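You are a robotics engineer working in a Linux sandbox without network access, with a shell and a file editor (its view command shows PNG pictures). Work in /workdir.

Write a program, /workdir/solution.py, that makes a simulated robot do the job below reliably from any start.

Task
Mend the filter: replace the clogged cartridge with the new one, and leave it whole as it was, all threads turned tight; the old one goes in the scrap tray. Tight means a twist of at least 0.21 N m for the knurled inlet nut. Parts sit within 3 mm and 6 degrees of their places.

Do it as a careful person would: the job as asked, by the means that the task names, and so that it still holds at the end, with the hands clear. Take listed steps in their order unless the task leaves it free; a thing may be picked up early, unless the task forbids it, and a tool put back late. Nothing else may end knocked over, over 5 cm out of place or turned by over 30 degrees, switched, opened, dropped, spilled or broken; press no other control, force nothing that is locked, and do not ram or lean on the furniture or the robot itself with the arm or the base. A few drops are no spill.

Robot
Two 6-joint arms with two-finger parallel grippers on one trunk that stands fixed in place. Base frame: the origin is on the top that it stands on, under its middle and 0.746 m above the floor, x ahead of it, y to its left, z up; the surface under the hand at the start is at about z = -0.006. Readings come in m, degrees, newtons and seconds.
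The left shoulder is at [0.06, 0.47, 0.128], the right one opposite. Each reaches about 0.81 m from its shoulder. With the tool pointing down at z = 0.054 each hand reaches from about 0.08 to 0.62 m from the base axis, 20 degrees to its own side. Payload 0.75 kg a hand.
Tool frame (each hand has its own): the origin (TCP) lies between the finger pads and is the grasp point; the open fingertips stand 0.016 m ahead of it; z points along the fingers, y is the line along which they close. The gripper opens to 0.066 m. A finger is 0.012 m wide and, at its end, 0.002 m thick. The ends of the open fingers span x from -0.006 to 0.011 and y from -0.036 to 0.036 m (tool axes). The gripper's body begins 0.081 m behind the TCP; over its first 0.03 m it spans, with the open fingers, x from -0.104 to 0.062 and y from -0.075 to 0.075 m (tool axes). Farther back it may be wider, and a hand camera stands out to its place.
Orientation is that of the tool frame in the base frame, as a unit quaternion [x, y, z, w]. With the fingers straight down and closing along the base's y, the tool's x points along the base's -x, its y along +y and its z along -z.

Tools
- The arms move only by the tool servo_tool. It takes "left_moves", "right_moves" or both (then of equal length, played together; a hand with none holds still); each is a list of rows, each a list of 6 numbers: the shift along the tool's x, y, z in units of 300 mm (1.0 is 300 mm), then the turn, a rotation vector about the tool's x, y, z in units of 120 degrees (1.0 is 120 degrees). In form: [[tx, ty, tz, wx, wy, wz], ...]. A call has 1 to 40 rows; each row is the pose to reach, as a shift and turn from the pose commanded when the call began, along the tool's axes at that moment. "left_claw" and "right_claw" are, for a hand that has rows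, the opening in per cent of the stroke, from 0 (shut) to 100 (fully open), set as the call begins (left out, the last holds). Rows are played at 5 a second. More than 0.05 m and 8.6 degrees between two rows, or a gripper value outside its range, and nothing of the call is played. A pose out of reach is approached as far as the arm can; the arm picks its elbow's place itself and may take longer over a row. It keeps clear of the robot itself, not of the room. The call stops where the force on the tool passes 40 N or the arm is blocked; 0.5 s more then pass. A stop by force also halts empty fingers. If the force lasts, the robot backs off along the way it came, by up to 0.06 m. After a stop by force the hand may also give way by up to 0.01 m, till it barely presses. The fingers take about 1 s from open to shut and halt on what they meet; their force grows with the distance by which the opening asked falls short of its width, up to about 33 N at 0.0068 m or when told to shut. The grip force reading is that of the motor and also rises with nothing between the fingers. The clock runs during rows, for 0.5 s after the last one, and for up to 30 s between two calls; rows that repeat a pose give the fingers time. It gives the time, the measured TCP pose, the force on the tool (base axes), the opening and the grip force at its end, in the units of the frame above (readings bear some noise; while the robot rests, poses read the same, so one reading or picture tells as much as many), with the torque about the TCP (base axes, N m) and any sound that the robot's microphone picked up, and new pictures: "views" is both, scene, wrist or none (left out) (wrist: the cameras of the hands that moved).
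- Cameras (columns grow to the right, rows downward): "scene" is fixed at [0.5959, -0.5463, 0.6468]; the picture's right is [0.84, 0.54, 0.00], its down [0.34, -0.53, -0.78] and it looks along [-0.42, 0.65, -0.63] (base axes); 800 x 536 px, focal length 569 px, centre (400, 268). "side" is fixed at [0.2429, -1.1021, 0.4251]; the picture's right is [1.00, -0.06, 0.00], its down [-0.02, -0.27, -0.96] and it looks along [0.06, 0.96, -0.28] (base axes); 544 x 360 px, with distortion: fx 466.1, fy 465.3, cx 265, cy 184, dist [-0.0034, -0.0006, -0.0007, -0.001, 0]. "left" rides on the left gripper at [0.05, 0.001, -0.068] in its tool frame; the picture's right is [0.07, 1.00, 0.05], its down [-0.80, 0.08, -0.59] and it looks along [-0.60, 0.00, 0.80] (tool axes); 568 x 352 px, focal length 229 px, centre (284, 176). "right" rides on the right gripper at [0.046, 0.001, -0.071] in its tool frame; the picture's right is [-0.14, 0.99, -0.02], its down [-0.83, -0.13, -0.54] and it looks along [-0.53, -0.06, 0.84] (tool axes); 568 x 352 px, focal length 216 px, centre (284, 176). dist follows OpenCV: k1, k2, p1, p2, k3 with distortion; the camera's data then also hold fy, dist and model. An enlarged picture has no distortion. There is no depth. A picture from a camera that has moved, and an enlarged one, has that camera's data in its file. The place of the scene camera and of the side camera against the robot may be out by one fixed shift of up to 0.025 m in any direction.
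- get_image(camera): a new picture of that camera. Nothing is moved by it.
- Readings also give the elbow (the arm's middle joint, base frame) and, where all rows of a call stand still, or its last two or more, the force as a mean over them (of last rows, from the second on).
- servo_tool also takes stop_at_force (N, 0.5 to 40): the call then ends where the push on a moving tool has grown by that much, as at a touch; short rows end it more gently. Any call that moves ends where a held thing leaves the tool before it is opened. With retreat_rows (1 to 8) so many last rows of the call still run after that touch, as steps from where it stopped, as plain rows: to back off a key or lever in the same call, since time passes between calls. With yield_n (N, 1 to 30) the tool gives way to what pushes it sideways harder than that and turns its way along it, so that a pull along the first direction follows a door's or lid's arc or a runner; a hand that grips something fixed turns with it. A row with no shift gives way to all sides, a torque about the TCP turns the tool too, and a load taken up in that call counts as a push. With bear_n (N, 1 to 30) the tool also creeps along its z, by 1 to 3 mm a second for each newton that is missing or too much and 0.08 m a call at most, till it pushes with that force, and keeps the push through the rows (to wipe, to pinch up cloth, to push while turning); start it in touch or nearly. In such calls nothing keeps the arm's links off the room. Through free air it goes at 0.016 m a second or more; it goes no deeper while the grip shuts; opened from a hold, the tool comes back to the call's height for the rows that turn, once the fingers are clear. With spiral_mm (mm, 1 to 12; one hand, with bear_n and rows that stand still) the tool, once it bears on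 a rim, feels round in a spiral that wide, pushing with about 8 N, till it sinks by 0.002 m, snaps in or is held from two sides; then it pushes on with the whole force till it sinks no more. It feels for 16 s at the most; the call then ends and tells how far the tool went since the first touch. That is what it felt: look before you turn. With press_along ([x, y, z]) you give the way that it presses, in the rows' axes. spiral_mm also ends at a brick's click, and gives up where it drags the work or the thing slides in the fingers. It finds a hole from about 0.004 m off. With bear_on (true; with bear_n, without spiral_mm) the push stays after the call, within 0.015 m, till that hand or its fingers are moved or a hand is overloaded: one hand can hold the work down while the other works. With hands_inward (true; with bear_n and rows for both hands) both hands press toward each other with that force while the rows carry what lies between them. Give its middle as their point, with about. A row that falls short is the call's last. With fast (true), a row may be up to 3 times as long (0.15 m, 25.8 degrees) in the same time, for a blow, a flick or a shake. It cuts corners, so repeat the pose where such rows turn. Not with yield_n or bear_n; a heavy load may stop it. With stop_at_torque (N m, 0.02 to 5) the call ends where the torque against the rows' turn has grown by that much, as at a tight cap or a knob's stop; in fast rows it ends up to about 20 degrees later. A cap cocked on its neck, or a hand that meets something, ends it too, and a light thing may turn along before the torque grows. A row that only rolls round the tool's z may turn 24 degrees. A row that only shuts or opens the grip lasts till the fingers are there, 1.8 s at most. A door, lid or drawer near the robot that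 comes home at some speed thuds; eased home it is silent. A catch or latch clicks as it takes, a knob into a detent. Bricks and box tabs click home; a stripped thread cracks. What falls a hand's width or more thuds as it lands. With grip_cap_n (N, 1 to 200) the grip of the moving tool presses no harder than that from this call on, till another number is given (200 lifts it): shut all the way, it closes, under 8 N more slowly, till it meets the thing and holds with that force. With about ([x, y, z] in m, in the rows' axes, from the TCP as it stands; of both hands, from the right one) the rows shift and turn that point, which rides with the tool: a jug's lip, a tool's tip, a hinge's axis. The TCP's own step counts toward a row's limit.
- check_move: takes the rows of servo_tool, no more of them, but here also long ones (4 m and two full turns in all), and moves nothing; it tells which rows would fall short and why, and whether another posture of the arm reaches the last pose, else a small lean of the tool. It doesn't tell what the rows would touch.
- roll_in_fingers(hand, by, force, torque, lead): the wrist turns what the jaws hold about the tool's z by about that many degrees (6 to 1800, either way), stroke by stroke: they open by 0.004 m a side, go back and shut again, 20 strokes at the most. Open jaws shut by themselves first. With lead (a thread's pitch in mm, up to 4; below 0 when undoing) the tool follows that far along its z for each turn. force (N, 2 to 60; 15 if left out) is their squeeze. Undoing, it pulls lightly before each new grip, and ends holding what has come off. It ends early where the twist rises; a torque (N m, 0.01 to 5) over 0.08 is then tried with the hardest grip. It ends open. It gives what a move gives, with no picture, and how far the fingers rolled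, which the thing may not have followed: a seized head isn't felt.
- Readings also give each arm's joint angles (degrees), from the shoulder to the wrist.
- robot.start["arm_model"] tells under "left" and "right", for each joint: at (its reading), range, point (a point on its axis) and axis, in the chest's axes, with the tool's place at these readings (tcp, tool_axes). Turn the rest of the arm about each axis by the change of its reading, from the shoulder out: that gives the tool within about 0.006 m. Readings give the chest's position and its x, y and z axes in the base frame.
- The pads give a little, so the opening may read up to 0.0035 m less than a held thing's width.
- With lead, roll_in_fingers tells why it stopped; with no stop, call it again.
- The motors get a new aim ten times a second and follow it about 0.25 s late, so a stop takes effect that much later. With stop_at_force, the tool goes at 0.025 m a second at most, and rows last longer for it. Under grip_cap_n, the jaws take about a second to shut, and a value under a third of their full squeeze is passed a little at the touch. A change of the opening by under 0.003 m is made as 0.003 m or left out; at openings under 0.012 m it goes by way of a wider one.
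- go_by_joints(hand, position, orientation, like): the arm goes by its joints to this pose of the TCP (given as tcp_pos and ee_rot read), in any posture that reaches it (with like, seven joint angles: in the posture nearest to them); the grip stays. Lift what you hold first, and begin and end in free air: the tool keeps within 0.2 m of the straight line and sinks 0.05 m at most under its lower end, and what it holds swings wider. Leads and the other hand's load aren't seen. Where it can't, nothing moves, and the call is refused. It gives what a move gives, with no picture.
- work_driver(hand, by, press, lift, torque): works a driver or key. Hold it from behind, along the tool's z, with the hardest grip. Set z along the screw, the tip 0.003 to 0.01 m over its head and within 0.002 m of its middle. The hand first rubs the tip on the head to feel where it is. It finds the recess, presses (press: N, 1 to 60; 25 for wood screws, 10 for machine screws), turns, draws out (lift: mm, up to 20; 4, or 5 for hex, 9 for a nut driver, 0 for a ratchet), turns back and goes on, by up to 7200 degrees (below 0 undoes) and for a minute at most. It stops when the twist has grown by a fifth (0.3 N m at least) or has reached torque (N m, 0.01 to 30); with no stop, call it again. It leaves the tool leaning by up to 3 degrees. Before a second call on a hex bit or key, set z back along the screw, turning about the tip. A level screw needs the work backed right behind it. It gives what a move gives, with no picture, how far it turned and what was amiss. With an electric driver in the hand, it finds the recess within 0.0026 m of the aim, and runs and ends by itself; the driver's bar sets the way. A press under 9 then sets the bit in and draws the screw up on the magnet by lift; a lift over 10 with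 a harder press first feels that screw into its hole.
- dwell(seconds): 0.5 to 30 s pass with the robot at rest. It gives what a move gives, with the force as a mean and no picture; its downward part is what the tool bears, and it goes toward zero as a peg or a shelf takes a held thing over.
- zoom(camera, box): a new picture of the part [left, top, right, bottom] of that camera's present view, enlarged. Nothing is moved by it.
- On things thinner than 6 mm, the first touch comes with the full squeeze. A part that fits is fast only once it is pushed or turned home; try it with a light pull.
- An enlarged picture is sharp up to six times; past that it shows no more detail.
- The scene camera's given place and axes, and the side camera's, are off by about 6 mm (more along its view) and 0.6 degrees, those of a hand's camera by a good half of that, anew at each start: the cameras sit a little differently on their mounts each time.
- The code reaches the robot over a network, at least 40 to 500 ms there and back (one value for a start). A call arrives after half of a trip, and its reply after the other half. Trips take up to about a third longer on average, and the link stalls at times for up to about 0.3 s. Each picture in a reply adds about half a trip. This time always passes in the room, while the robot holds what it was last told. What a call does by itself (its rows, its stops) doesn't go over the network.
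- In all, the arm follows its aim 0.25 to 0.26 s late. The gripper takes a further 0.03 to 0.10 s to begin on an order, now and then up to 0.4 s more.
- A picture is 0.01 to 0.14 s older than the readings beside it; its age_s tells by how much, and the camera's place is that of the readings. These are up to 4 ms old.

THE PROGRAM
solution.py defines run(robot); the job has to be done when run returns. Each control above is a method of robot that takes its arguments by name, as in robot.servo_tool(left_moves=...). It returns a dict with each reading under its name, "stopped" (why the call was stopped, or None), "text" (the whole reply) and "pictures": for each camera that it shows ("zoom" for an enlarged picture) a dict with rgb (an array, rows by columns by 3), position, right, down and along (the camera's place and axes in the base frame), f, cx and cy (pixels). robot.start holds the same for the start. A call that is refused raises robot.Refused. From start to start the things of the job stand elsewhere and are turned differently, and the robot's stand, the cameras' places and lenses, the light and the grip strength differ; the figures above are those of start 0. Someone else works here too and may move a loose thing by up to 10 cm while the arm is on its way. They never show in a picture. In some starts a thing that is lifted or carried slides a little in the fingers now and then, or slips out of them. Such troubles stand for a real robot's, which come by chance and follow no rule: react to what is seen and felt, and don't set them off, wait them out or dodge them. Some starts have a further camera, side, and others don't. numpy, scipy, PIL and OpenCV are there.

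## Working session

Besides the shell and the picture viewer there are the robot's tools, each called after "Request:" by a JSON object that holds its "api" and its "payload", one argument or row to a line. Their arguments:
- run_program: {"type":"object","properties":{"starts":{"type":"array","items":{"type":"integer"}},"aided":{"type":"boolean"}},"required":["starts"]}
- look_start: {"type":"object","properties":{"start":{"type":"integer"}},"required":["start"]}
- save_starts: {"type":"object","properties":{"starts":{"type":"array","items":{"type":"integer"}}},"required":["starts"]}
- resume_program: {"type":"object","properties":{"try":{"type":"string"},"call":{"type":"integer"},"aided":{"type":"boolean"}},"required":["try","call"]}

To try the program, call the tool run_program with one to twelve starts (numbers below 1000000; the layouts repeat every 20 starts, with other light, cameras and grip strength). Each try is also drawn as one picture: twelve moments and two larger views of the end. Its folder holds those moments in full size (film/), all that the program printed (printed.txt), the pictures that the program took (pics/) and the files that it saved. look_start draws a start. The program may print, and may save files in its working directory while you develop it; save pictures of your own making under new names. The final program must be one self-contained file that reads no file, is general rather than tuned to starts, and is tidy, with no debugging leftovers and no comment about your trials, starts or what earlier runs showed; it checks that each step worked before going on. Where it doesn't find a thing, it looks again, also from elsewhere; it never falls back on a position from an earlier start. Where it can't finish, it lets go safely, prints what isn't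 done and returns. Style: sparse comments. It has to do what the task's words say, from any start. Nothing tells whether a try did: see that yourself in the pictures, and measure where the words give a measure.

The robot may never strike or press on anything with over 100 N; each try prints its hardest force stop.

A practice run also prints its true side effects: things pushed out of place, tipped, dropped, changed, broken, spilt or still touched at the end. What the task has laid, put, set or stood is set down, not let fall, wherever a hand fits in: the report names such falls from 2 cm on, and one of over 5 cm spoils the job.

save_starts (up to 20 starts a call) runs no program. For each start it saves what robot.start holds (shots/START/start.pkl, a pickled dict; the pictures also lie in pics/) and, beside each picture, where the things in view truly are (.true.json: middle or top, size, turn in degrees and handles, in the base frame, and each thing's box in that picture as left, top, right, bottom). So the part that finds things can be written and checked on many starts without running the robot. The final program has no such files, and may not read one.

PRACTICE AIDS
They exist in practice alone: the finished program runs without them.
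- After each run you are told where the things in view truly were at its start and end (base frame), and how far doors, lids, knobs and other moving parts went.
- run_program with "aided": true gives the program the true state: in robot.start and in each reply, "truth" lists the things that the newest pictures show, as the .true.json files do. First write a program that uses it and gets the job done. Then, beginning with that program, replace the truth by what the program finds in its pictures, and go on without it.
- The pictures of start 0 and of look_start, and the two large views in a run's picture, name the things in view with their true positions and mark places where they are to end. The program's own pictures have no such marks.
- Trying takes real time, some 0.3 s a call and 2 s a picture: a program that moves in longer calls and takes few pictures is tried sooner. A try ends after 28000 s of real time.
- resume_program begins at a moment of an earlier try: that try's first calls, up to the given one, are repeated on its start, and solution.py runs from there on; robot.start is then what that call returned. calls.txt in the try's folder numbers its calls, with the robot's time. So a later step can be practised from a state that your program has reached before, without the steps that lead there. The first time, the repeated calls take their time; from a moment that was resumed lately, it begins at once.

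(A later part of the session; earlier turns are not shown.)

```bash
cd /workdir; for r in 020_start41 021_start61 026_start81 026_start77 021_start57 026_start79 024_start72; do echo == $r; grep -vE 'colour|is_part|locate' runs/$r/log.txt | grep -A7 'STEP new' | cut -c1-150; done
```

```text
== 020_start41
[236   391] STEP new cartridge filter
[236   391]  plan left [ 88.3 -26.7  13.2] q [-77.3 -46.9  78.6 -30.3  54.  -90. ] lean 25
[238   395]  sight new cartridge True [ 88.2 -27.   15.5] 
[241   399]  settle [-0.4  0.6  1.5] rot [ 0.1  0.1 -0.3] calls 3
[244   403]  feel False left [ 1.  -0.2  0. ] F [0.0, -1.8, 2.2]
[247   406]  grip new cartridge 0.84 [ 1.7 -0.3 -1.9] [24.6  0. ] w 0.0406 top-foot [-156.  -163.4   43. ] 
[247   406]  THREAD_ON left
[249   411]   grip new cartridge 0.84 [ 1.2 -0.2 -1.6] [24.6  0. ] w 0.0406 top-foot [  3.1   0.7 168.8] 
== 021_start61
[226   447] STEP new cartridge filter
[226   447]  plan left [ 88.5 -27.4  13.6] q [-77.4 -46.9  78.5 -29.9  53.9 -90.4] lean 25
[228   452]  sight new cartridge True [ 88.1 -27.3  16.6] 
[234   461]  settle [0.  0.7 0.3] rot [ 0.3 -0.1  0.1] calls 6
[237   465]  feel False left [ 0.2 -1.4  1.1] F [0.6, -1.6, 1.7]
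[240   469]  grip new cartridge 0.87 [ 1.3 -0.7 -3.9] [24.4  0. ] w 0.0405 top-foot [-155.6 -164.6   47.9] 
[240   469]  THREAD_ON left
[242   474]   grip new cartridge 0.79 [ 1.1 -0.3 -3.8] [24.4  0. ] w 0.0405 top-foot [  4.8   2.5 172.7] 
== 026_start81
[228   358] STEP new cartridge filter
[228   358]  plan left [ 88.2 -29.8   9.5] q [-79.6 -41.5  67.5 -19.9  66.  -17.6] lean 18
[230   361]  sight new cartridge True [ 88.4 -27.8  13.3] 
[235   366]  settle [-0.1  0.1 -0.1] rot [ 0.   0.3 -0. ] calls 5
[239   371]  feel True left [ 1.2 -0.3  6.6] F [0.6, 0.7, 5.9]
[243   375]  grip new cartridge 0.57 [-1.1 -1.7  6.1] [23.8  0. ] w 0.0442 top-foot [-159.2 -163.7   40.8] 
[243   375]  THREAD_ON left
[245   378]   grip new cartridge 0.57 [-0.5 -1.7  5.6] [23.8  0. ] w 0.0442 top-foot [  1.2   0.9 170.5] 
== 026_start77
[247   432] STEP new cartridge filter
[247   432]  plan left [ 141.8 -118.1   22.4] q [-78.9 -31.3  45.1 -10.6  64.8  44.7] lean 15
[249   435]  sight new cartridge True [ 142.6 -117.    24.1] 
[251   438]  settle [0.  0.7 2.9] rot [-0.1 -0.  -0.3] calls 2
[254   442]  feel False left [ 0.5 -1.5  0.5] F [0.3, -1.2, 1.8]
[257   446]  grip new cartridge 0.68 [ 0.4 -0.5 -1.2] [-15.1  -0. ] w 0.0427 top-foot [  -6.4 -202.6   39.5] 
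[257   446]  THREAD_ON left
[259   451]   grip new cartridge 0.66 [ 0.3 -0.4 -1.4] [-15.1   0. ] w 0.0427 top-foot [ -0.4  -0.3 172.2] 
== 021_start57
[263   544] STEP new cartridge filter
[263   544]  plan left [ 141.9 -117.4   21.4] q [-78.9 -31.2  45.1 -10.4  65.   44.7] lean 15
[265   548]  sight new cartridge True [ 142.7 -117.    23.4] 
[271   557]  settle [ 0.4 -0.2 -4.2] rot [0.4 0.2 0.3] calls 6
[273   560]  feel False left [-0.6 -0.9  2.7] F [0.6, -1.4, 2.2]
[277   566]  grip new cartridge 0.62 [ 0.4 -0.3  1.2] [-15.1   0. ] w 0.0427 top-foot [  -5.7 -199.9   38.9] 
[277   566]  THREAD_ON left
[279   572]   grip new cartridge 0.64 [ 0.6 -0.3  1.1] [-15.1   0. ] w 0.0427 top-foot [  1.9  -3.6 182.6] 
== 026_start79
[281   491] STEP new cartridge filter
[282   498]  plan left [85.  85.6 16.3] q [-85.7 -62.1  99.5  -1.6  51.6 -94.7] lean 2
[284   506]  sight new cartridge True [84.3 85.6 18.4] 
[290   513]  settle [ 0.2  0.7 -1.2] rot [ 0.1 -0.2 -0.3] calls 6
[293   517]  feel False left [ 0.1 -0.1 -0.5] F [-0.3, -1.1, 2.7]
[296   521]  grip new cartridge 0.82 [ 0.9 -0.1 -3. ] [ 1.1 -0. ] w 0.0406 top-foot [-130.4   33.5   40.7] 
[296   521]  THREAD_ON left
[298   527]   grip new cartridge 0.77 [ 0.8 -0.1 -2.4] [1.1 0. ] w 0.0406 top-foot [  0.8   0.7 162.6] 
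== 024_start72
[265   428] STEP new cartridge filter
[266   433]  plan left [ 90.9 -69.3   9.2] q [-86.  -25.8  36.3  -1.9  88.3  -5.8] lean 9
[268   442]  sight new cartridge True [ 91.  -70.7  16. ] 
[268   442]  plan left [ 91.  -70.7  13.5] q [-83.8 -33.2  49.5  -8.2  74.7 -81.5] lean 8
[270   445]  sight new cartridge True [ 90.8 -71.2  15.8] 
[274   450]  settle [-0.8 -0.2  3. ] rot [-0.2  0.   0.1] calls 4
[277   454]  feel False left [-1.  -0.6  1.1] F [0.2, -2.4, 3.1]
[280   457]  grip new cartridge 0.79 [ 0.   0.  -3.1] [ 8. -0.] w 0.0414 top-foot [-189.4  -72.2   41.9] 
```

```bash
cd /workdir && ls && wc -l src/*.py && cat build.sh
```

```text
build.sh
clean.py
dev
pics
runs
shots
solution.py
src
src_v1
src_v2
src_v3
src_v4
src_v5
src_v6
start0
  314 src/a_vision.py
  194 src/b_arm.py
  927 src/c_job.py
   85 src/z_debug.py
 1520 total
cd /workdir; cat src/a_vision.py src/b_arm.py src/c_job.py > clean.py
if [ "$1" = clean ]; then cp clean.py solution.py; else cat clean.py src/z_debug.py $1 > solution.py; fi; python3 -c "import solution"
```

```bash
cd /workdir && cat src/c_job.py
```

```text
def hand_points(opening):
    """Points on the hand in tool axes: rail, housing, camera, fingers; the fingertips come last."""
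    points = []
    for x0, x1, y, levels in ((-0.035, 0.035, 0.075, (0.078,)), (-0.13, -0.04, 0.03, (0.085, 0.15)),
                              (0.04, 0.07, 0.016, (0.056, 0.09))):
        points += [(x, side, -z) for x in np.linspace(x0, x1, int((x1 - x0) / 0.017) + 2)
                   for side in np.linspace(-y, y, int(y / 0.009) + 2) for z in levels]
    for t in np.linspace(1, 0, 7):
        points += [(x * (0.008 + 0.014 * t), y * (opening / 2 + 0.003 + 0.04 * t), TIP - 0.085 * t)
                   for x in (-1, 1) for y in (-1, 1)]
    return np.array(points)


def clearance(tcps, axes, points, posts):
    """Distance from the hand at each pose to each upright post (x, y, radius, top)."""
    room = (tcps[:, None] + points @ axes.transpose(0, 2, 1))[:, :, None]
    beside = np.hypot(room[..., 0] - posts[:, 0], room[..., 1] - posts[:, 1]) - posts[:, 2]
    return np.maximum(beside, room[..., 2] - posts[:, 3]).min(1)


def crossing(origins, targets):
    """The point nearest to a bundle of sight lines, with stray lines weighted down."""
    rays = unit(targets - origins)
    off = np.eye(3) - rays[:, :, None] * rays[:, None]
    point = np.median(targets, 0)
    for _ in range(8):
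        weights = 1 / (0.3 + (norm(np.einsum("nij,nj->ni", off, point - origins), axis=1) / MM) ** 2)
        point = np.linalg.solve(np.einsum("n,nij->ij", weights, off),
                                np.einsum("n,nij,nj->i", weights, off, origins))
    return point


# ---------------------------------------------------------------- the job

# Heights over the table for a filter of the nominal size.
BLOCK, FIRST_SEAT, SHELL_TOP, STUD_TOP, NUT_TOP = np.array([22, 47.3, 122.3, 133.5, 148.3]) * MM
THREAD, PITCH = 10 * MM, 1.5 * MM
TIGHT, ENOUGH = 0.38, 0.26
GRIP_DEPTH = {"nut": 6.5 * MM, "cartridge": 2.5 * MM, "shell": 20 * MM}
SIDE_GRIP = {"nut": 19 * MM, "cartridge": 11.5 * MM, "shell": 30 * MM}
REACH = 0.615
TRAY = np.array([0.096, 0.115])
TRUNK = [(0, 0, 0.05, 0.1), (0, 0, 0.025, 1.0)]
YAWS = rot(np.arange(0, 360, 10)[:, None] * DEG * UP)
# Calibration views: lean away from the shoulder, lean sideways, roll (degrees), distance (m).
SIGHTS = [(0, 0, 0, 0.13), (0, 0, -50, 0.11), (-20, 0, -60, 0.09), (0, 22, -30, 0.06), (22, 0, 0, 0.1),
          (0, 0, 0, 0.04), (0, -22, 25, 0.06), (-20, 0, 40, 0.05), (0, 0, 75, 0.045)]
ROUND_ABOUT = list(product([0], (0, -20, 20), range(-135, 136, 45)))
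TUMBLED = [np.cos(tilt) * UP + np.sin(tilt) * way for tilt in (35 * DEG, 65 * DEG, 90 * DEG, 115 * DEG)
           for way in YAWS[::2, 0]] + [-UP]
STEP = 4 * MM
TABLE = square(0.44, STEP) + [0.2, 0, 0]


def cell(points):
    index = np.rint((points - TABLE[0, 0]) / STEP).astype(int).clip(0, len(TABLE) - 1)
    return index[..., 1], index[..., 0]


class Part:
    def __init__(self, kind, colour=None):
        self.kind, self.colour = kind, colour
        self.top, self.axis = None, UP
        self.grip = None  # top and axis in the tool's frame
        self.lost = False
        self.misses = []  # closing directions of the grips that have failed in a row

    def __str__(self):
        return f"{self.colour} {self.kind}" if self.colour else self.kind


class Job:
    def __init__(self, robot):
        self.robot = robot
        self.arms = [Arm(robot, "left"), Arm(robot, "right")]
        self.fixed = [Camera(robot, name) for name in ("scene", "side") if name in robot.start["pictures"]]
        self.scale, self.shapes = 1.0, shapes(1.0)
        self.foot = self.main = self.tray = None  # foot: where the filter's axis meets the table
        self.table = -0.005
        self.nut, self.shell, self.new = Part("nut"), Part("shell"), Part("cartridge", "new")
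        self.stack = [Part("cartridge") for _ in range(3)] + [self.shell, self.nut]
        self.parts = self.stack + [self.new]
        self.bare = np.zeros(TABLE.shape[:2], bool)
        self.inland = np.ones(TABLE.shape[:2])  # how far each cell is from large things, such as the leaflet
        self.bumps = 0
        self.twist = 0.0
        self.todo = ["open the filter", "put the clogged cartridge in the scrap tray",
                     "fit the new cartridge", "close the filter", "tighten the nut"]

    def level(self, height):
        return self.foot + height * self.scale * UP

    def seat(self, part):
        """Where a part's top belongs on the filter."""
        if part.kind != "cartridge":
            return self.level(NUT_TOP if part is self.nut else SHELL_TOP)
        below = self.stack.index(part) if part in self.stack else len(self.stack)
        return self.level(FIRST_SEAT) + (below + 1) * self.shapes["cartridge"].height * UP

    def opening(self, part):
        return min(2 * self.shapes[part.kind].radius + 0.017, STROKE)

    # ---- getting about

    def posts(self, without=None):
        posts = TRUNK + [(*arm.shoulder[:2], 0.08, arm.shoulder[2]) for arm in self.arms]
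        if self.foot is not None:
            for radius, height in ((0.068, BLOCK), (0.03, FIRST_SEAT), (0.009, STUD_TOP)):
                posts.append((*self.foot[:2], radius, self.level(height)[2]))
        if self.tray is not None:
            posts.append((*self.tray[:2], 0.07, self.table + 0.021))
        for part in self.parts:
            if part.top is not None and not part.lost and part is not without:
                posts.append((*part.top[:2], self.shapes[part.kind].radius, part.top[2]))
        return np.array(posts)

    def awkwardness(self, arm, tcps, axes, opening, without=None):
        points, posts = hand_points(opening), self.posts(without)
        room = clearance(tcps, axes, points, posts)
        body = tcps[:, None] + points[:-8] @ axes.transpose(0, 2, 1) - self.table * UP
        roof = (self.inland[cell(body)] + 0.7 * np.maximum(body[..., 2], 0.05)).min(1)
        return (arm.strain(tcps, axes) + 0.1 * arm.joints(tcps, axes)[:, 5] ** 2
                + excess(-room, -0.022, 0.01).sum(1) + excess(-room, 0, 2 * MM) @ (posts[:, 3] > self.table + 0.03)
                + excess(-body[..., 2].min(1), -0.012, 3 * MM) + np.minimum(excess(-roof, -0.035, 0.013), 12))

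    def effort(self, arm, point):
        """The distance to a point, or more than the reach if the trunk is in the way."""
        way = (point - arm.shoulder) * FLAT
        share = np.clip(-(arm.shoulder @ way) / (way @ way), 0, 1)
        return norm(way) + (share < 1 and gap(arm.shoulder + share * way, 0) < 0.07)

    def arm_for(self, point, first):
        """The first arm if it reaches the point, else the nearer one."""
        return first if self.effort(first, point) < REACH else min(self.arms, key=lambda arm: self.effort(arm, point))

    def travel(self, arm, tcp, axes, opening=None, height=0.0):
        """Swing to a pose by the joints, no higher than it takes to clear everything."""
        ends = np.array([arm.q, arm.joints(tcp, axes)])
        tcps, turns = arm.pose(ends)
        wrists = arm.wrist(tcps, turns)
        spans = norm(wrists, axis=1)
        points = hand_points(max(arm.width, opening or 0))
        posts = np.vstack([self.posts(arm.held), (0, 0, np.inf, self.table)])
        if arm.held:
            shape, (top, axis) = self.shapes[arm.held.kind], arm.held.grip
            rims = [circle(top - depth * axis, shape.radius, axis)[::2] for depth in (0, shape.height)]
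            points = np.vstack([points, top - shape.height * axis, *rims])
        needed = np.minimum(clearance(tcps, turns, points, posts).min(0) - 2 * MM, 0.018)
        detours, routes = [], []
        for z in np.arange(max(tcps[:, 2].min(), height), max(tcps[:, 2].max(), 0.26) + 0.02, 0.02):
            sines = (wrists[:, 2] + np.maximum(z - tcps[:, 2], 0)) / spans
            raised = np.arcsin(np.minimum(sines, 0.9)) - np.arcsin(wrists[:, 2] / spans)
            raised = np.maximum(np.minimum(raised, 122 * DEG - ends[:, 4]), 0)
            detours.append(ends + raised[:, None] * [0, -1, 0, 0, 1, 0])
        drawn_in = ends * [1, 0, 0, 0, 0, 1] + arm.joints(arm.shoulder + [0.22, 0, 0.14], DOWN)
        for detour in detours + [[detours[-1][0], *drawn_in, detours[-1][1]]]:
            corners = [ends[0], *detour, ends[1]]
            path = np.vstack([np.linspace(a, b, int(np.ceil(np.max(abs(b - a) / DEG / [4, 3, 5, 7, 6, 7]))) + 1)[1:]
                              for a, b in zip(corners, corners[1:])] + [ends[1:]])
            routes.append((max((needed - clearance(*arm.pose(path), points, posts)).max(), 0) // (3 * MM), path))
            if routes[-1][0] == 0:
                break
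        arm.parked = False
        if arm.follow(cheapest(routes), claw=opening):
            reason = f"the {arm.side} arm was held up: {arm.reply['stopped'] or 'out of reach'}"
            if arm.reply["stopped"]:
                self.bumps += 1
                arm.line(arm.tcp - 0.05 * arm.axes[:, 2], step=5 * MM)
            raise (Retry if self.bumps < 5 else Failure)(reason)

    def reaches(self, arm, pose, height):
        """Take an empty hand to a pose to look from; tells whether it got there."""
        try:
            self.park(self.other(arm))
            self.travel(arm, *pose, STROKE, height)
        except Retry as trouble:
            print(trouble)
            return False
        return True

    def park(self, arm):
        if not arm.parked:
            self.travel(arm, arm.shoulder * FLAT + [0.2, 0, 0.13], DOWN, STROKE, height=0.17)
            arm.parked = True

    def other(self, arm):
        return self.arms[arm is self.arms[0]]

    def point_at(self, arm, target, lean, sideways, roll, distance):
        """A pose that faces the target, leaning further out where the reach demands it."""
        out = unit((target - arm.shoulder) * FLAT)
        for extra in range(0, 75, 3):
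            tilt = ((lean + extra) * np.cross(out, UP) + sideways * out) * DEG
            axes = rot(tilt) @ rot((np.arctan2(out[1], out[0]) - roll * DEG) * UP) @ DOWN
            tcp = target + axes @ [0.6 * max(distance - 0.06, 0), 0, -distance]
            if arm.strain(tcp, axes) < 1:
                return tcp, axes, extra
        return None

    def vantage(self, arm, target, angles, distance, used=()):
        """A pose that faces the target, clear of everything and unlike those used, further back if need be."""
        rated = []
        for choice, back in product(angles, (0, 0.03, 0.06)):
            pose = self.point_at(arm, target, *choice, distance + back)
            if pose and clearance(pose[0][None], pose[1][None], hand_points(STROKE), self.posts()).min() > 0.02:
                alike = sum(excess(-norm(rotvec(axes.T @ pose[1])), -1.3, 0.6) for _, axes in used)
                cost = self.awkwardness(arm, pose[0][None], pose[1][None], STROKE)[0]
                if cost < 12:
                    rated.append((cost + alike + 40 * back + 0.02 * abs(choice[1]), pose[:2]))
        return cheapest(rated)

    # ---- finding things

    def views(self):
        """Looks at the table by the fixed cameras, then by the hands."""
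        for camera in self.fixed:
            for arm in self.arms:
                self.park(arm)
            yield camera.look()
        for arm in sorted(self.arms, key=lambda arm: arm is not self.main):
            yield from self.sweep(arm)

    def sweep(self, arm):
        """Looks all round by a hand's camera from over the middle of its side."""
        target = np.array([0.24, 0.25 * arm.shoulder[1], 0.19])
        for roll in range(-150, 151, 50):
            if self.reaches(arm, self.point_at(arm, target, 0, 0, roll, 0.06)[:2], 0.22):
                yield arm.camera.look()

    def chart(self, view):
        """Add the bare table that a picture shows to the map; small islands of it are blank paper."""
        self.bare |= view.plain(TABLE + self.table * UP, STEP)
        known = [gap(TABLE, place) < 0.09 for place in (self.foot, self.tray) if place is not None]
        _, patches, stats, _ = cv2.connectedComponentsWithStats(np.uint8(np.any([self.bare, *known], 0)))
        open_table = (patches > 0) & (stats[patches, cv2.CC_STAT_AREA] * STEP ** 2 > 0.03)
        self.inland = inset(inset(~open_table) * STEP < 0.08) * STEP - 0.08

    def candidates(self, view, shape, axes=(UP,), above=0.0, near=UP, within=np.inf):
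        """Likely poses of a part in a picture, each looked at enlarged, and the shift that puts it on the table."""
        tiles = TABLE[::10, ::10].reshape(-1, 3) + (self.table + above) * UP
        pixels, size = view.pixel(tiles), view.log.shape[1::-1]
        reached = np.min([gap(tiles, arm.shoulder) for arm in self.arms], 0) < REACH + 0.05
        shown = ((pixels > -50) & (pixels - 50 < size)).all(1)
        tiles = tiles[reached & shown & (self.inland[cell(tiles)] > -0.05) & (gap(tiles, near) < within + 0.03)]
        found = [Fit(*peak, axis) for axis in axes for peak in view.scan(shape, tiles + shape.rest(axis), axis, 6)]
        found = view.ranked(shape, [fit for fit in found if fit.score > 0.26])
        for _ in range(6):
            if not found:
                return
            _, top, axis = found[0]
            middle = shape.middle(top, axis)
            close = view.camera.zoom(middle, shape.height / 2 + 0.035)
            fit = close.recognise(shape, top - shape.rest(axis), [axis, *axes])
            ray = fit.top - close.pos
            stretch = (self.table + above + shape.hang(fit.axis) - fit.top[2]) / ray[2]
            if abs(stretch) < 0.15 and self.inland[cell(middle)] > -0.025:
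                yield close, fit, stretch * ray
            found = [other for other in found if gap(shape.middle(other.top, other.axis), middle) > 0.025]

    def is_part(self, part, view, fit):
        shape = self.shapes[part.kind]
        traced, worse_half = view.coverage(shape, fit)
        whole = fit.score > 0.4 and (fit.axis[2] > 0.97 or worse_half > 0.22)
        if part is not self.nut:
            return whole and (part is self.shell or view.cartridge_colour(shape, fit.top, fit.axis) == part.colour)
        # The knurl spoils the outline of a lying nut, but its brass boss stands out.
        alone = (view.yellowness(circle(fit.top - 5 * MM * fit.axis, 0.018, fit.top - view.pos)) > 0).mean() < 0.1
        metals = view.metals(shape, fit)
        return traced > 0.48 and (whole and metals > 0.3 or alone and metals > 0.55)

    def finds(self, part, view, axes, **region):
        for close, fit, shift in self.candidates(view, self.shapes[part.kind], axes, **region):
            if self.is_part(part, close, fit) and (fit.score > 0.68 or not self.taken(part, close, fit)):
                yield close, fit, shift

    def likely_places(self, part):
        for view in self.views():
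            changes = view.since(view.camera.first) if view.camera.first else view
            for source, axes in ((view, (UP,)), (changes, TUMBLED)):
                for _, fit, shift in sorted(self.finds(part, source, axes), key=lambda find: -find[1].score):
< truncated lines 283-598 >
....close_on(arm, part)
        top = (part.top - arm.tcp) @ arm.axes
        arm.held, part.grip = part, (top * [1, 0, 1], unit(part.axis @ arm.axes * [1, 0, 1]))
        part.lost, part.misses = False, []
        if part in self.stack:
            self.stack.remove(part)
        self.lift(arm, self.raised(part, part.top)[2])

    def rake(self, arm, part):
        """Draw a part away from whatever it lies against, with the inside of a finger."""
        posts = self.posts(part)
        nearest = posts[(gap(posts[:, :3], arm.tcp) - posts[:, 2]).argmin(), :3]
        away = self.tray - arm.tcp if gap(arm.tcp, self.tray) < 0.055 else arm.tcp - nearest
        way = unit(arm.axes[:, 1] * FLAT)
        arm.line(arm.tcp + 2 * MM * UP, free=False)
        arm.line(arm.tcp + 0.03 * np.sign(away @ way) * way, step=2 * MM, free=False)

    def lift(self, arm, height):
        """Raise the held part's top straight up to a height."""
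        top = arm.tcp + arm.axes @ arm.held.grip[0]
        for _ in range(3):
            arm.line(arm.tcp + (height - top[2]) * UP, step=5 * MM, free=False)
            top = self.check_grip(arm)
            if top[2] > height - 8 * MM:
                return
        self.release(arm)
        raise Retry("a part would not come up")

    def release(self, arm):
        part, arm.held = arm.held, None
        part.top, part.axis = arm.tcp + arm.axes @ part.grip[0], arm.axes @ part.grip[1]
        arm.claw(self.opening(part))
        clear = part.top[2] + self.shapes[part.kind].hang(-part.axis)
        if gap(part.top, self.foot) < 8 * MM:
            self.stack.append(part)
            clear = max(clear, self.level(STUD_TOP)[2] - 0.015)
        arm.line(arm.tcp * FLAT + (clear + 0.04) * UP)

    def plan_hold(self, arm, goal):
        """The tool's axes for holding its part at the goal, as upright as the table allows."""
        part = arm.held
        top, axis = part.grip
        for slant in np.arange(0, 181, 10) * DEG:
            upward = rot(unit(turn_onto(axis, -UP)) * slant) @ axis
            axes = YAWS @ DOWN @ rot(turn_onto(upward, -UP))
            sunk = self.shapes[part.kind].height - self.shapes[part.kind].hang(axes[0] @ axis)
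            cost = (self.awkwardness(arm, goal - sunk * UP - axes @ top, axes, self.opening(part), part)
                    + arm.strain(self.raised(part, goal) - axes @ top, axes))
            if cost.min() < 8 or angle(upward, -UP) < 30 * DEG:
                # Should it topple, the next grip has to come from the opposite side.
                opposite = np.roll(cost, len(cost) // 2).clip(0, 12)
                return axes[(cost + 0.5 * (slant > 20 * DEG) * opposite).argmin()]

    def set_down(self, arm, goal, over=0.02):
        """Stand the held part on the table or in the tray, with its top at the goal."""
        part = arm.held
        shape = self.shapes[part.kind]
        floor = goal - shape.height * UP
        for _ in range(3):
            axes, before = self.plan_hold(arm, goal), part.grip
            tcp = floor + shape.hang(axes @ part.grip[1]) * UP - axes @ part.grip[0]
            self.travel(arm, tcp + over * UP, axes)
            self.check_grip(arm)
            if angle(before[1], part.grip[1]) < 5 * DEG:
                break
        tcp = floor + shape.hang(axes @ part.grip[1]) * UP - axes @ part.grip[0]
        arm.line(arm.tcp - 4 * MM * UP, axes)
        arm.feel(tcp - 12 * MM * UP, axes)
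        if arm.tcp[2] < tcp[2] + 10 * MM:
            return self.release(arm)
        self.bare[gap(TABLE, goal) < 0.04] = False
        arm.line(arm.tcp + 0.02 * UP)
        raise Retry(f"something is in the way of the {part}")

    def bin(self, arm):
        """Look at the tray from beside it, then set the held part down in it."""
        out = unit((self.tray - arm.shoulder) * FLAT)
        for side in (1, -1):
            axes = rot((np.arctan2(out[1], out[0]) + side * np.pi / 2) * UP) @ DOWN
            tcp = self.tray - 0.11 * out + 0.015 * axes[:, 0] + 0.19 * UP
            self.travel(arm, tcp, axes)
            tray = self.tray_in(arm.camera.look())
            if tray is not None:
                self.tray = tray
                break
        else:
            self.set_down(arm, self.free_spot(arm.held, self.arms))
            self.search_tray()
            return
        if self.arm_for(self.tray, arm) is arm:
            self.set_down(arm, self.tray + self.shapes["cartridge"].height * UP, over=0.035)

    def thread_on(self, arm):
        """Lower the held part over the stud onto its seat."""
        part = arm.held
        seat, height = self.seat(part) + (part is self.nut) * THREAD * UP, self.shapes[part.kind].height
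        for nudge in np.array([(0, 0), (1.5, 0), (-1.5, 0), (0, 1.5), (0, -1.5)]) * MM:
            for _ in range(3):
                axes, before = self.plan_hold(arm, seat), part.grip
                self.travel(arm, self.raised(part, seat) - axes @ part.grip[0], axes)
                self.check_grip(arm)
                if norm(before[0] - part.grip[0]) < 3 * MM and angle(before[1], part.grip[1]) < 4 * DEG:
                    break
            if self.askew(part):
                raise Retry(f"the {part} sits askew in the fingers")
            axes = rot(turn_onto(axes @ part.grip[1], UP)) @ axes
            offset = axes @ (np.r_[nudge, 0] - part.grip[0])
            arm.settle(self.level(STUD_TOP) + (height + 2 * MM) * UP + offset, axes)
            goal = seat + offset
            for force in (9, 12, 15):
                start = arm.tcp[2]
                arm.feel(goal - 0.012 * UP, axes, force)
                if arm.tcp[2] < goal[2] + 2 * MM or start - arm.tcp[2] < MM:
                    break
                goal = arm.tcp * FLAT + goal * UP
            part.top = self.check_grip(arm)
            if part.top[2] < seat[2] + 4 * MM and gap(part.top, seat) < 5 * MM:
                return self.screw_on(arm) if part is self.nut else self.release(arm)
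            print(f"the {part} caught on its way down")
            self.lift(arm, self.raised(part, seat)[2])
        raise Retry(f"the {part} would not go on")

    def askew(self, part):
        skew = angle(part.grip[1], -UP)
        return skew > 28 * DEG or (part is self.nut and (skew > 5 * DEG or gap(part.grip[0], 0) > 3.5 * MM))

    # ---- the thread

    def stroke_range(self, arm):
        """The half turn of the wrist over the nut that keeps clearest of everything."""
        rolls = np.arange(-150, 151, 15) * DEG
        tcps, axes = arm.pose(np.c_[np.tile(arm.q[:5], (len(rolls), 1)), rolls])
        cost = self.awkwardness(arm, tcps, axes, self.opening(self.nut), self.nut)
        first = np.convolve(cost, np.ones(13), "valid").argmin()
        return rolls[first], rolls[first + 12]

    def regrip(self, arm, roll):
        nut = self.nut
        if arm.width < self.opening(nut) - 4 * MM:
            arm.claw(self.opening(nut))
        arm.roll(roll - arm.q[5])
        tcp = nut.top - GRIP_DEPTH["nut"] * UP
        for _ in range(4):
            if gap(arm.tcp, tcp) < 1.7 * MM and -2 * MM < arm.tcp[2] - tcp[2] < 3 * MM:
                break
            arm.line(tcp, rot(turn_onto(arm.axes[:, 2], -UP)) @ arm.axes)
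        self.close_on(arm, nut)

    def unscrew(self, arm):
        """Undo the nut by half turns until a light pull lifts it."""
        low, high = self.stroke_range(arm)
        free = self.seat(self.nut)[2] + THREAD
        self.twist = 0.0
        for stroke in range(24):
            self.regrip(arm, high)
            if stroke == 0:
                arm.roll(-15 * DEG, step=3 * DEG)
            arm.roll(low - arm.q[5], PITCH / 2, 15 * DEG)
            self.nut.top = self.foot * FLAT + min(self.nut.top[2] + PITCH / 2, free) * UP
            if self.nut.top[2] > free - 3 * MM:
                start = arm.tcp
                cut = arm.line(start + 7 * MM * UP, step=3 * MM, free=False)
                rise, pull = arm.tcp[2] - start[2], -arm.reading("contact_force")[2]
                if not cut and rise > (1.5 + 0.2 * pull) * MM and arm.width > 0.024:
                    self.nut.top = self.nut.top + arm.tcp - start
                    return
                arm.relax()
        arm.claw(self.opening(self.nut))
        arm.line(arm.tcp + 0.04 * UP)
        raise Retry("the nut does not come off")

    def screw_on(self, arm):
        """Run the nut down by half turns, the last ones slowly, and tighten it."""
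        nut, arm.held = self.nut, None
        self.stack.append(nut)
        low, high = self.stroke_range(arm)
        seat = self.seat(nut)
        left, idle = nut.top[2] - seat[2], [0.0]
        for stroke in range(26):
            if stroke:
                self.regrip(arm, low)
            start = arm.q[5]
            turn = max(high - start, 0)
            met = arm.roll(turn, -PITCH * turn / (2 * np.pi), (15 if stroke < 8 else 1.5) * DEG, stop_at_torque=0.15)
            left = max(left - PITCH * (arm.q[5] - start) / (2 * np.pi), 0)
            nut.top, nut.axis = seat + left * UP, UP
            if not met:
                idle.append(arm.reading("ft_torque")[2])
            elif left < THREAD / 2:
                self.twist = self.tighten(arm, TIGHT, np.median(idle))
                if self.twist > ENOUGH:
                    break
            elif self.tighten(arm, 0.15, np.median(idle)) > 0.15:
                print("the nut binds far above its seat")
                break
        arm.claw(self.opening(nut))
        arm.line(arm.tcp + 0.045 * UP)

    def tighten(self, arm, wanted, idle):
        """Turn on by single degrees to the twist wanted; gives the highest twist beyond the idle one."""
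        twists = []
        for _ in range(14):
            arm.roll(DEG)
            twists.append(arm.reading("ft_torque")[2] - idle)
            if twists[-1] > wanted:
                break
        return max(twists)

    # ---- the order of work

    def move(self, part, where):
        """Bring a part "aside", to the "tray" or onto the "filter", and see that it got there."""
        for _ in range(16):
            try:
                if self.step(part, where):
                    return
            except Retry as trouble:
                print(trouble)
        raise Failure(f"the {part} could not be put {where if where == 'aside' else 'on the ' + where}")

    def step(self, part, where):
        """One carry toward the goal, by way of the table where one arm can't do it; tells if it is done."""
        for arm in self.arms:
            if arm.held:
                self.set_down(arm, self.free_spot(part, [arm]))
        if part.lost:
            self.recover(part)
        last = self.arm_for(self.tray, self.main) if where == "tray" else self.main
        arm = self.main if part in self.stack else self.arm_for(part.top, last)
        self.park(self.other(arm))
        if not arm.calibrated:
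            self.calibrate_on(arm, part)
        if arm is not last or where == "aside":
            goal = self.free_spot(part, {arm, last})
        else:
            goal = self.seat(part) if where == "filter" else self.tray + self.shapes[part.kind].height * UP

        self.pick(arm, part, *self.approach(arm, part, goal))
        if arm is not last or where == "aside":
            self.set_down(arm, goal)
        elif where == "tray":
            self.bin(arm)
        elif not self.askew(part):
            self.thread_on(arm)
        if arm.held or arm.parked:
            return False
        part.lost = not self.sight(arm, part) and part not in self.stack
        return not part.lost and self.arrived(part, where)

    def arrived(self, part, where):
        shape = self.shapes[part.kind]
        if where == "filter":
            return (part in self.stack and abs(part.top[2] - self.seat(part)[2]) < 3 * MM
                    and (part is not self.nut or self.twist > ENOUGH))
        if where == "tray":
            return gap(shape.middle(part.top, part.axis), self.tray) < 0.025
        return part not in self.stack and angle(part.axis, UP) < 15 * DEG

    def recover(self, part):
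        """Find a part that slipped or was moved: it may have fallen back onto the filter."""
        arm = next((arm for arm in self.arms if not arm.parked), self.main)
        arm.claw(STROKE)
        self.robot.dwell(seconds=2)
        last = self.shapes[part.kind].middle(part.top, part.axis) * FLAT + self.table * UP
        if gap(arm.tcp, self.foot) < 0.04:
            part.top, part.axis = self.seat(part) + (part is self.nut) * THREAD * UP, UP
            arm.line(arm.tcp * FLAT + max(self.level(STUD_TOP)[2] + 0.026, part.top[2] + 0.04) * UP)
            if self.sight(arm, part) and part.top[2] > self.seat(part)[2] - 6 * MM:
                if gap(part.top, self.foot) < 6 * MM:
                    self.stack.append(part)
                return
        part.lost = True
        if not self.confirm(part, last, 0.1):
            self.search(part)

    def mend(self):
        self.find_filter()
        self.survey()
        self.move(self.nut, "aside")
        self.move(self.shell, "aside")
        self.todo.pop(0)
        sound = []
        while self.inspect_top() != "clogged":
            sound.append(self.stack[-1])
            self.move(sound[-1], "aside")
        self.move(self.stack[-1], "tray")
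        self.todo.pop(0)
        self.move(self.new, "filter")
        self.todo.pop(0)
        for part in sound[::-1] + [self.shell]:
            self.move(part, "filter")
        self.todo.pop(0)
        self.move(self.nut, "filter")
        self.todo.pop(0)

    def inspect_top(self):
        """The kind of the uppermost cartridge on the filter."""
        if not self.stack:
            raise Failure("none of the cartridges looks clogged")
        part, arm = self.stack[-1], self.main
        for roll in (0, 60, -60):
            self.travel(arm, *self.point_at(arm, self.level(STUD_TOP), 0, 0, roll, 0.028)[:2], STROKE)
            part.colour = None
            if self.sight(arm, part):
                part.top, part.axis = self.seat(part), UP
                return part.colour
        raise Failure("the cartridges cannot be made out")

    def withdraw(self):
        for arm in self.arms:
            try:
                if arm.held:
                    self.lift(arm, self.raised(arm.held, arm.tcp)[2])
                    self.set_down(arm, self.free_spot(arm.held, [arm]))
                if not arm.parked:
                    arm.claw(STROKE)
                    self.park(arm)
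            except (Failure, Retry, self.robot.Refused) as trouble:
                print(trouble)


def run(robot):
    job = Job(robot)
    try:
        job.mend()
    except (Failure, Retry, robot.Refused) as trouble:
        print(f"Stopped: {trouble}. Not done: {', '.join(job.todo)}.")
    else:
        print(f"The filter is mended; the nut took {job.twist:.2f} N m.")
    job.withdraw()
```

```bash
cd /workdir && sed -n 278,600p src/c_job.py
```

```text
    def likely_places(self, part):
        for view in self.views():
            changes = view.since(view.camera.first) if view.camera.first else view
            for source, axes in ((view, (UP,)), (changes, TUMBLED)):
                for _, fit, shift in sorted(self.finds(part, source, axes), key=lambda find: -find[1].score):
                    yield fit.top + shift - self.shapes[part.kind].rest(fit.axis)

    def taken(self, part, view, fit):
        """Whether what was seen is another part whose place is known."""
        ray = unit(self.shapes[part.kind].middle(fit.top, fit.axis) - view.pos)
        return any(norm(np.cross(self.shapes[other.kind].middle(other.top, other.axis) - view.pos, ray)) < 0.018
                   for other in self.parts if other is not part and other.top is not None)

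    def search(self, part):
        """Find a part anywhere on the table."""
        for _ in range(2):
            if any(self.confirm(part, place, 0.05) for place in self.likely_places(part)):
                return
            for view in self.views():
                self.chart(view)
        raise Failure(f"the {part} is nowhere to be seen")

    def confirm(self, part, place, within):
        """Look for a part near a place with a hand's camera, till two looks from different sides agree."""
        shape, arm = self.shapes[part.kind], self.arm_for(place, self.main)
        used, seen = [], []
        while len(used) < min(len(seen) + 2, 5):
            pose = self.vantage(arm, place, ROUND_ABOUT, (0.14 if seen else 0.21) + shape.height, used)
            if not pose:
                break
            used.append(pose)
            if not self.reaches(arm, pose, 0 if seen else 0.2):
                continue
            view = arm.camera.zoom(place + shape.height / 2 * UP, shape.height / 2 + within + 0.02)
            for close, fit, shift in islice(self.finds(part, view, [UP, *TUMBLED], near=place, within=within), 1):
                _, top, axis = self.right_way(arm, part, close, fit)
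                top, within = (top, 0.02) if arm.calibrated else (top + shift, 0.04)
                place = top - shape.rest(axis)
                for earlier, way in seen:
                    same = abs(way @ axis) if part.kind == "cartridge" else way @ axis
                    if same > 0.93 and gap(earlier, place) < within:
                        part.top, part.axis, part.lost = top, axis, False
                        return True
                seen.append((place, axis))
        return False

    def right_way(self, arm, part, view, fit):
        """Settle which end of a loose part is its top; of a cartridge's like ends, the handier one."""
        shape = self.shapes[part.kind]
        over = Fit(fit.score, fit.top - shape.height * fit.axis, -fit.axis)
        if part.kind == "cartridge":
            return fit if fit.axis @ (2 * UP + unit((arm.shoulder - fit.top) * FLAT)) > 0 else over
        over = view.fit(shape, over.top, over.axis, across(over.axis))
        return view.ranked(shape, [fit, over._replace(score=over.score - 0.03)])[0]

    def tray_in(self, view):
        """The middle of the tray, if all of it shows in this picture."""
        grid = TABLE + (self.table + 0.012) * UP
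        red = view.sample(cv2.GaussianBlur(view.redness(), (0, 0), 1), grid)
        red = (red > np.median(view.redness()) + 0.5) & (gap(grid, self.foot) > 0.075)
        outlines, _ = cv2.findContours(np.uint8(red), cv2.RETR_EXTERNAL, cv2.CHAIN_APPROX_SIMPLE)
        for outline in sorted(outlines, key=cv2.contourArea, reverse=True)[:3]:
            middle, sides, _ = cv2.minAreaRect(outline)
            ratio = (np.sort(sides) + 1) * STEP / TRAY
            if ratio.min() > 0.88 and ratio.max() < 1.4 and cv2.contourArea(outline) > 0.65 * np.prod(sides):
                return TABLE[0, 0] + np.r_[middle, 0] * STEP + (self.table + 3.5 * MM) * UP
        return None

    def search_tray(self, taken=()):
        for view in chain(taken, self.views()):
            tray = self.tray_in(view)
            if tray is not None:
                self.tray = tray
                return
        raise Failure("the scrap tray is nowhere to be seen")

    # ---- calibration

    def solve(self, arm, sightings, mark, touch=None):
        """Fit the arm's errors, a mark's place and the parts' size to sightings of the mark."""
        def misfit(x):
            arm.errors = x[:12]
            rows = [x / np.r_[DOUBT, [0.05] * 3 if arm is self.main else [0.01, 0.01, 2 * MM], 0.03]]
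            for view, seen in sightings:
                arm.place_view(view)
                miss = (mark + x[12:15] - view.pos) @ view.axes - seen * (1 + x[15])
                off = np.r_[across(seen) @ miss / (0.25 * MM), miss @ seen / (seen @ seen) / 0.01]
                rows.append(off / (1 + off @ off / 9) ** 0.25)
            if touch:
                tcp, axes = arm.pose(touch[0] + x[:6])
                rows.append([(tcp[2] + TIP * axes[2, 2] - mark[2] - x[14] - touch[1]) / (0.4 * MM)])
            return np.concatenate(rows)

        x = least_squares(misfit, np.r_[arm.errors, np.zeros(4)], x_scale=0.01, max_nfev=40).x
        misfit(x)
        arm.note(arm.reply)
        return mark + x[12:15], 1 + x[15]

    def calibrate(self, arm, kind, mark, axis=UP):
        """Learn an arm's errors by looking at a part from all round."""
        shape, sightings = self.shapes[kind], []
        base = (self.point_at(arm, mark, 0, 0, 0, 0.06) or [0])[-1]
        proud = (shape.hang(-axis) if axis[2] < 0.9 else 0) * UP
        for lean, sideways, roll, distance in SIGHTS:
            pose = self.vantage(arm, mark + proud, [(lean + base, sideways, roll)], distance)
            if not pose or not self.reaches(arm, pose, 0 if sightings else 0.24):
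                continue
            doubt = 0.06 if len(sightings) < 2 else 0.02
            view = arm.camera.zoom(mark - 0.02 * axis, doubt + 0.025)
            fit = view.locate(shape, mark, doubt, axis, across(axis))
            if fit.score > 0.35:
                sightings.append((view, (fit.top - view.pos) @ view.axes))
                mark, _ = self.solve(arm, sightings, mark)
            elif not sightings and distance < 0.1:
                break
        if len(sightings) < (5 if arm is self.main else 4):
            arm.errors = np.zeros(12)
            arm.note(arm.reply)
            raise Retry(f"the {arm.side} camera did not make out the {kind}")
        arm.calibrated = True
        return mark, [view for view, _ in sightings]

    def calibrate_on(self, arm, part):
        try:
            part.top, _ = self.calibrate(arm, part.kind, part.top, part.axis)
        except Retry:
            part.lost = True
            raise

    def measure_filter(self, arm, mark):
        """The filter's size and place in the arm's own terms, by sight and one touch."""
        mark, views = self.calibrate(arm, "filter", mark)
        top = mark - self.shapes["nut"].height * UP
        sightings = [(v, (v.fit(self.shapes["shell"], top).top - v.pos) @ v.axes) for v in views]
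        top, size = self.solve(arm, sightings, top)
        nut = shapes(self.scale * size)["nut"]
        fits = [best_of(v.refine(nut, top + (nut.height + slack) * UP, UP, (), STAGES[1:])
                        for slack in (0, 1.5 * MM, 3 * MM)) for v in views]
        offset = crossing(np.array([v.pos for v in views]), np.array([fit.top for fit in fits])) - top
        axes = self.point_at(arm, top + offset, 0, 0, 0, TIP)[1]
        contact = top + offset + TIP * UP
        arm.line(contact + 0.022 * UP, axes, claw=0.014)
        arm.settle(contact + 7 * MM * UP, axes, MM)
        if arm.feel(contact - 13 * MM * UP, axes, share=0.5) and abs(arm.tcp[2] - contact[2]) < 8 * MM:
            top, size = self.solve(arm, sightings, top, (arm.read, offset[2] - 0.5 * MM))
        arm.line(arm.tcp + 0.02 * UP)
        self.scale *= size
        self.shapes = shapes(self.scale)
        self.foot = top + offset * FLAT - SHELL_TOP * self.scale * UP
        self.table = self.foot[2]
        for part in self.stack:
            part.top = self.seat(part)
        self.nut.top = top + offset

    def find_filter(self):
        shape = self.shapes["filter"]
        for view in self.views():
            for _, fit, shift in self.candidates(view, shape, above=NUT_TOP - shape.height):
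                if fit.score > 0.38 and angle(fit.axis, UP) < 12 * DEG:
                    mark = fit.top + shift
                    self.main = min(self.arms, key=lambda arm: gap(mark, arm.shoulder))
                    try:
                        return self.measure_filter(self.main, mark)
                    except Retry as trouble:
                        print(trouble)
                        break
        raise Failure("the filter is nowhere to be seen")

    def survey(self):
        """Map the table, line the fixed cameras up on the filter, and find the tray and the new cartridge."""
        views = list(self.sweep(self.main))
        self.park(self.main)
        for camera in self.fixed:
            close = camera.zoom(self.level(0.09), 0.11)
            fit = close.locate(self.shapes["filter"], self.nut.top, 0.06)
            if fit.score > 0.35:
                sideways = across(fit.top - close.pos)
                camera.shift = sideways @ (self.nut.top - fit.top) @ sideways
            camera.first = camera.look()
        self.search_tray(views + [camera.first for camera in self.fixed])
        for view in views:
            self.chart(view)
        self.search(self.new)

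    def free_spot(self, part, arms):
        """Where a part's top can stand on bare table, in reach of these arms."""
        distance = gap(TABLE, self.foot)
        cost = excess(-inset(self.bare) * STEP, -0.06, 0.012) + excess(-distance, -0.14, 0.01) + (distance / 0.2) ** 2
        cost += excess(-gap(TABLE, 0), -0.16, 0.015) + excess(-gap(TABLE, self.tray), -0.13, 0.012)
        cost += excess(-TABLE[..., 0], -0.08, 5 * MM) + excess(-self.inland, -0.13, 0.05)
        for arm in arms:
            span = gap(TABLE, arm.shoulder)
            cost += excess(span, 0.53, 0.03) + excess(span, REACH - 0.03, 5 * MM) + excess(-span, -0.3, 0.02) + 3 * span
        for other in self.parts:
            if other is not part and other not in self.stack:
                cost += excess(-gap(TABLE, other.top), -0.12 if self.shell in (part, other) else -0.1, 0.012)
        return TABLE.reshape(-1, 3)[cost.argmin()] + (self.table + self.shapes[part.kind].height) * UP

    # ---- handling

    def raised(self, part, top):
        """Where a part's top is once lifted clear of what it stands on."""
        if gap(top, self.foot) < 0.035:
            return top * FLAT + (self.level(STUD_TOP)[2] + self.shapes[part.kind].height + 0.014) * UP
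        return top + 0.02 * UP

    def plan_grip(self, arm, part, goal, misses):
        """The tool's pose for gripping a part such that it can also be brought to the goal."""
        shape, opening, plans = self.shapes[part.kind], self.opening(part), []
        standing = abs(part.axis[2]) > 0.8
        if standing:
            upward = part.axis * np.sign(part.axis[2])
            tcp = part.top - GRIP_DEPTH[part.kind] * upward + (part.axis[2] < 0) * shape.height * upward
            level = rot(turn_onto(UP, upward)) @ YAWS @ DOWN
        else:
            tcp = part.top - SIDE_GRIP[part.kind] * part.axis + 6 * MM * UP
            heading = np.arctan2(part.axis[1], part.axis[0])
            level = rot(np.outer([heading, heading + np.pi], UP)) @ DOWN
        if part.axis[2] < 0.8:
            leans = [-40, -30, -20, 0, 20, 30, 40]
        else:
            leans = [0] if part is self.nut and gap(tcp, arm.shoulder) < 0.57 else [0, -8, 8, -16, 16, -25, 25]
        for lean in np.array(leans) * DEG:
            axes = level @ rot([0, lean, 0])
            lifted = tcp + np.maximum(self.raised(part, part.top) - part.top, 0.04) * UP
            cost = self.awkwardness(arm, np.tile(tcp, (len(axes), 1)), axes, opening, part) + arm.strain(lifted, axes)
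            if part.axis[2] > 0.8:
                there = YAWS @ DOWN @ rot([0, lean, 0])
                low, high = (top - GRIP_DEPTH[part.kind] * UP for top in (goal, self.raised(part, goal)))
                cost += (self.awkwardness(arm, np.tile(low, (len(there), 1)), there, opening, part)
                         + arm.strain(high, there)).min() + 6 * abs(lean)
            else:
                cost += 10 * axes[:, :, 2] @ part.axis
            for closing in misses:
                cost += 6 * (abs(axes[:, :, 1] @ closing) > 0.9) + 4 * abs(lean)
            plans.append((cost.min(), axes[cost.argmin()]))
        return tcp, cheapest(plans)

    def sight(self, arm, part):
        """Measure a part that the hand is over; tells whether it is there."""
        shape = self.shapes[part.kind]
        view = arm.camera.zoom(part.top - shape.height / 2 * part.axis, shape.radius + 0.03)
        fit = view.locate(shape, part.top, 0.02, part.axis, across(part.axis))
        if part.kind == "cartridge" and not part.colour:
            part.colour = view.cartridge_colour(shape, fit.top, fit.axis)
        if part not in self.stack:
            fit = self.right_way(arm, part, view, fit)
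        if not self.is_part(part, view, fit):
            return False
        if angle(fit.axis, UP) < 8 * DEG:
            fit = view.fit(shape, fit.top)
        ray = fit.top - view.pos
        higher = fit.top[2] - part.top[2]
        part.top, part.axis = fit.top - (abs(higher) < 4 * MM) * 0.5 * higher * ray / ray[2], fit.axis
        part.lost = False
        return True

    def check_grip(self, arm):
        """See how the held part sits in the fingers, where it may have slid or swung."""
        part = arm.held
        shape, hinge = self.shapes[part.kind], arm.axes[:, 1]
        top, axis = arm.tcp + arm.axes @ part.grip[0], arm.axes @ part.grip[1]
        view = arm.camera.zoom(top - 0.01 * axis, shape.radius + 0.018)
        slides = (square(0.018, 2 * MM).reshape(-1, 3)[:, [0, 2, 1]] + GRIP_DEPTH[part.kind] / 2 * UP) @ arm.axes.T
        guesses = []
        for swing in rot(np.arange(-60, 61, 10)[:, None] * DEG * hinge):
            tops = arm.tcp + swing @ (top - arm.tcp) + slides
            points, tangents = shape.outline(view.pos - tops.mean(0), swing @ axis, 40)
            scores = view.match(tops[:, None] + points, tangents, MM)
            guesses.append(Fit(scores.max(), tops[scores.argmax()], swing @ axis))
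        swung = best_of(view.fit(shape, *start, [hinge]) for start in ((top, axis), best_of(guesses)[1:]))
        fit = best_of(view.fit(shape, start, axis) for start in (top, swung.top))
        if swung.score > fit.score + 0.04 and angle(swung.axis, axis) > 2.5 * DEG:
            fit = swung
        if fit.score > 0.3:
            part.grip = (fit.top - arm.tcp) @ arm.axes, fit.axis @ arm.axes
        return arm.tcp + arm.axes @ part.grip[0]

    def approach(self, arm, part, goal):
        """Bring the open hand over a part and look again; gives the pose for the grip."""
        misses = part.misses
        for _ in range(3):
            tcp, axes = self.plan_grip(arm, part, goal, misses)
            part.misses = misses + [axes[:, 1]]
            over = GRIP_DEPTH[part.kind] + 0.042
            if part in self.stack:
                over = max(over, self.level(STUD_TOP)[2] + 0.026 - tcp[2])
            self.travel(arm, tcp + over * axes[:, 2] / axes[2, 2], axes, self.opening(part), 0.17 * arm.parked)
            top, axis = part.top, part.axis
            if not self.sight(arm, part) and part not in self.stack:
                part.lost = True
                raise Retry(f"the {part} is not where it was")
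            if part in self.stack and norm(part.top - top) < 4 * MM:
                part.top, part.axis = top, axis
            if norm(part.top - top) < 8 * MM and angle(part.axis, axis) < 6 * DEG:
                return tcp + part.top - top, axes
        raise Retry(f"the looks at the {part} do not agree")

    def close_on(self, arm, part):
        arm.claw(0)
        if abs(arm.width + 1.5 * MM - 2 * self.shapes[part.kind].radius) > 6 * MM:
            arm.claw(self.opening(part))
            arm.line(arm.tcp + 0.04 * UP)
            raise Retry(f"the fingers missed the {part}")

    def pick(self, arm, part, tcp, axes):
        part.lost = part not in self.stack
        arm.settle(tcp + (GRIP_DEPTH[part.kind] + TIP + 2 * MM) * UP, axes, 0.8 * MM)
        if arm.feel(tcp, axes):
            if arm.tcp[2] - tcp[2] > 0.011:
                if part not in self.stack:
                    self.rake(arm, part)
                arm.line(arm.tcp + 0.03 * UP)
                raise Retry(f"the fingers found no room beside the {part}")
            tcp = tcp * FLAT + (arm.tcp[2] + 2.5 * MM) * UP
        if norm(arm.tcp - tcp) > 2 * MM:
            arm.line(tcp, axes)
        if part is self.nut and part in self.stack:
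            self.unscrew(arm)
        else:
            self.close_on(arm, part)
        top = (part.top - arm.tcp) @ arm.axes
        arm.held, part.grip = part, (top * [1, 0, 1], unit(part.axis @ arm.axes * [1, 0, 1]))
```

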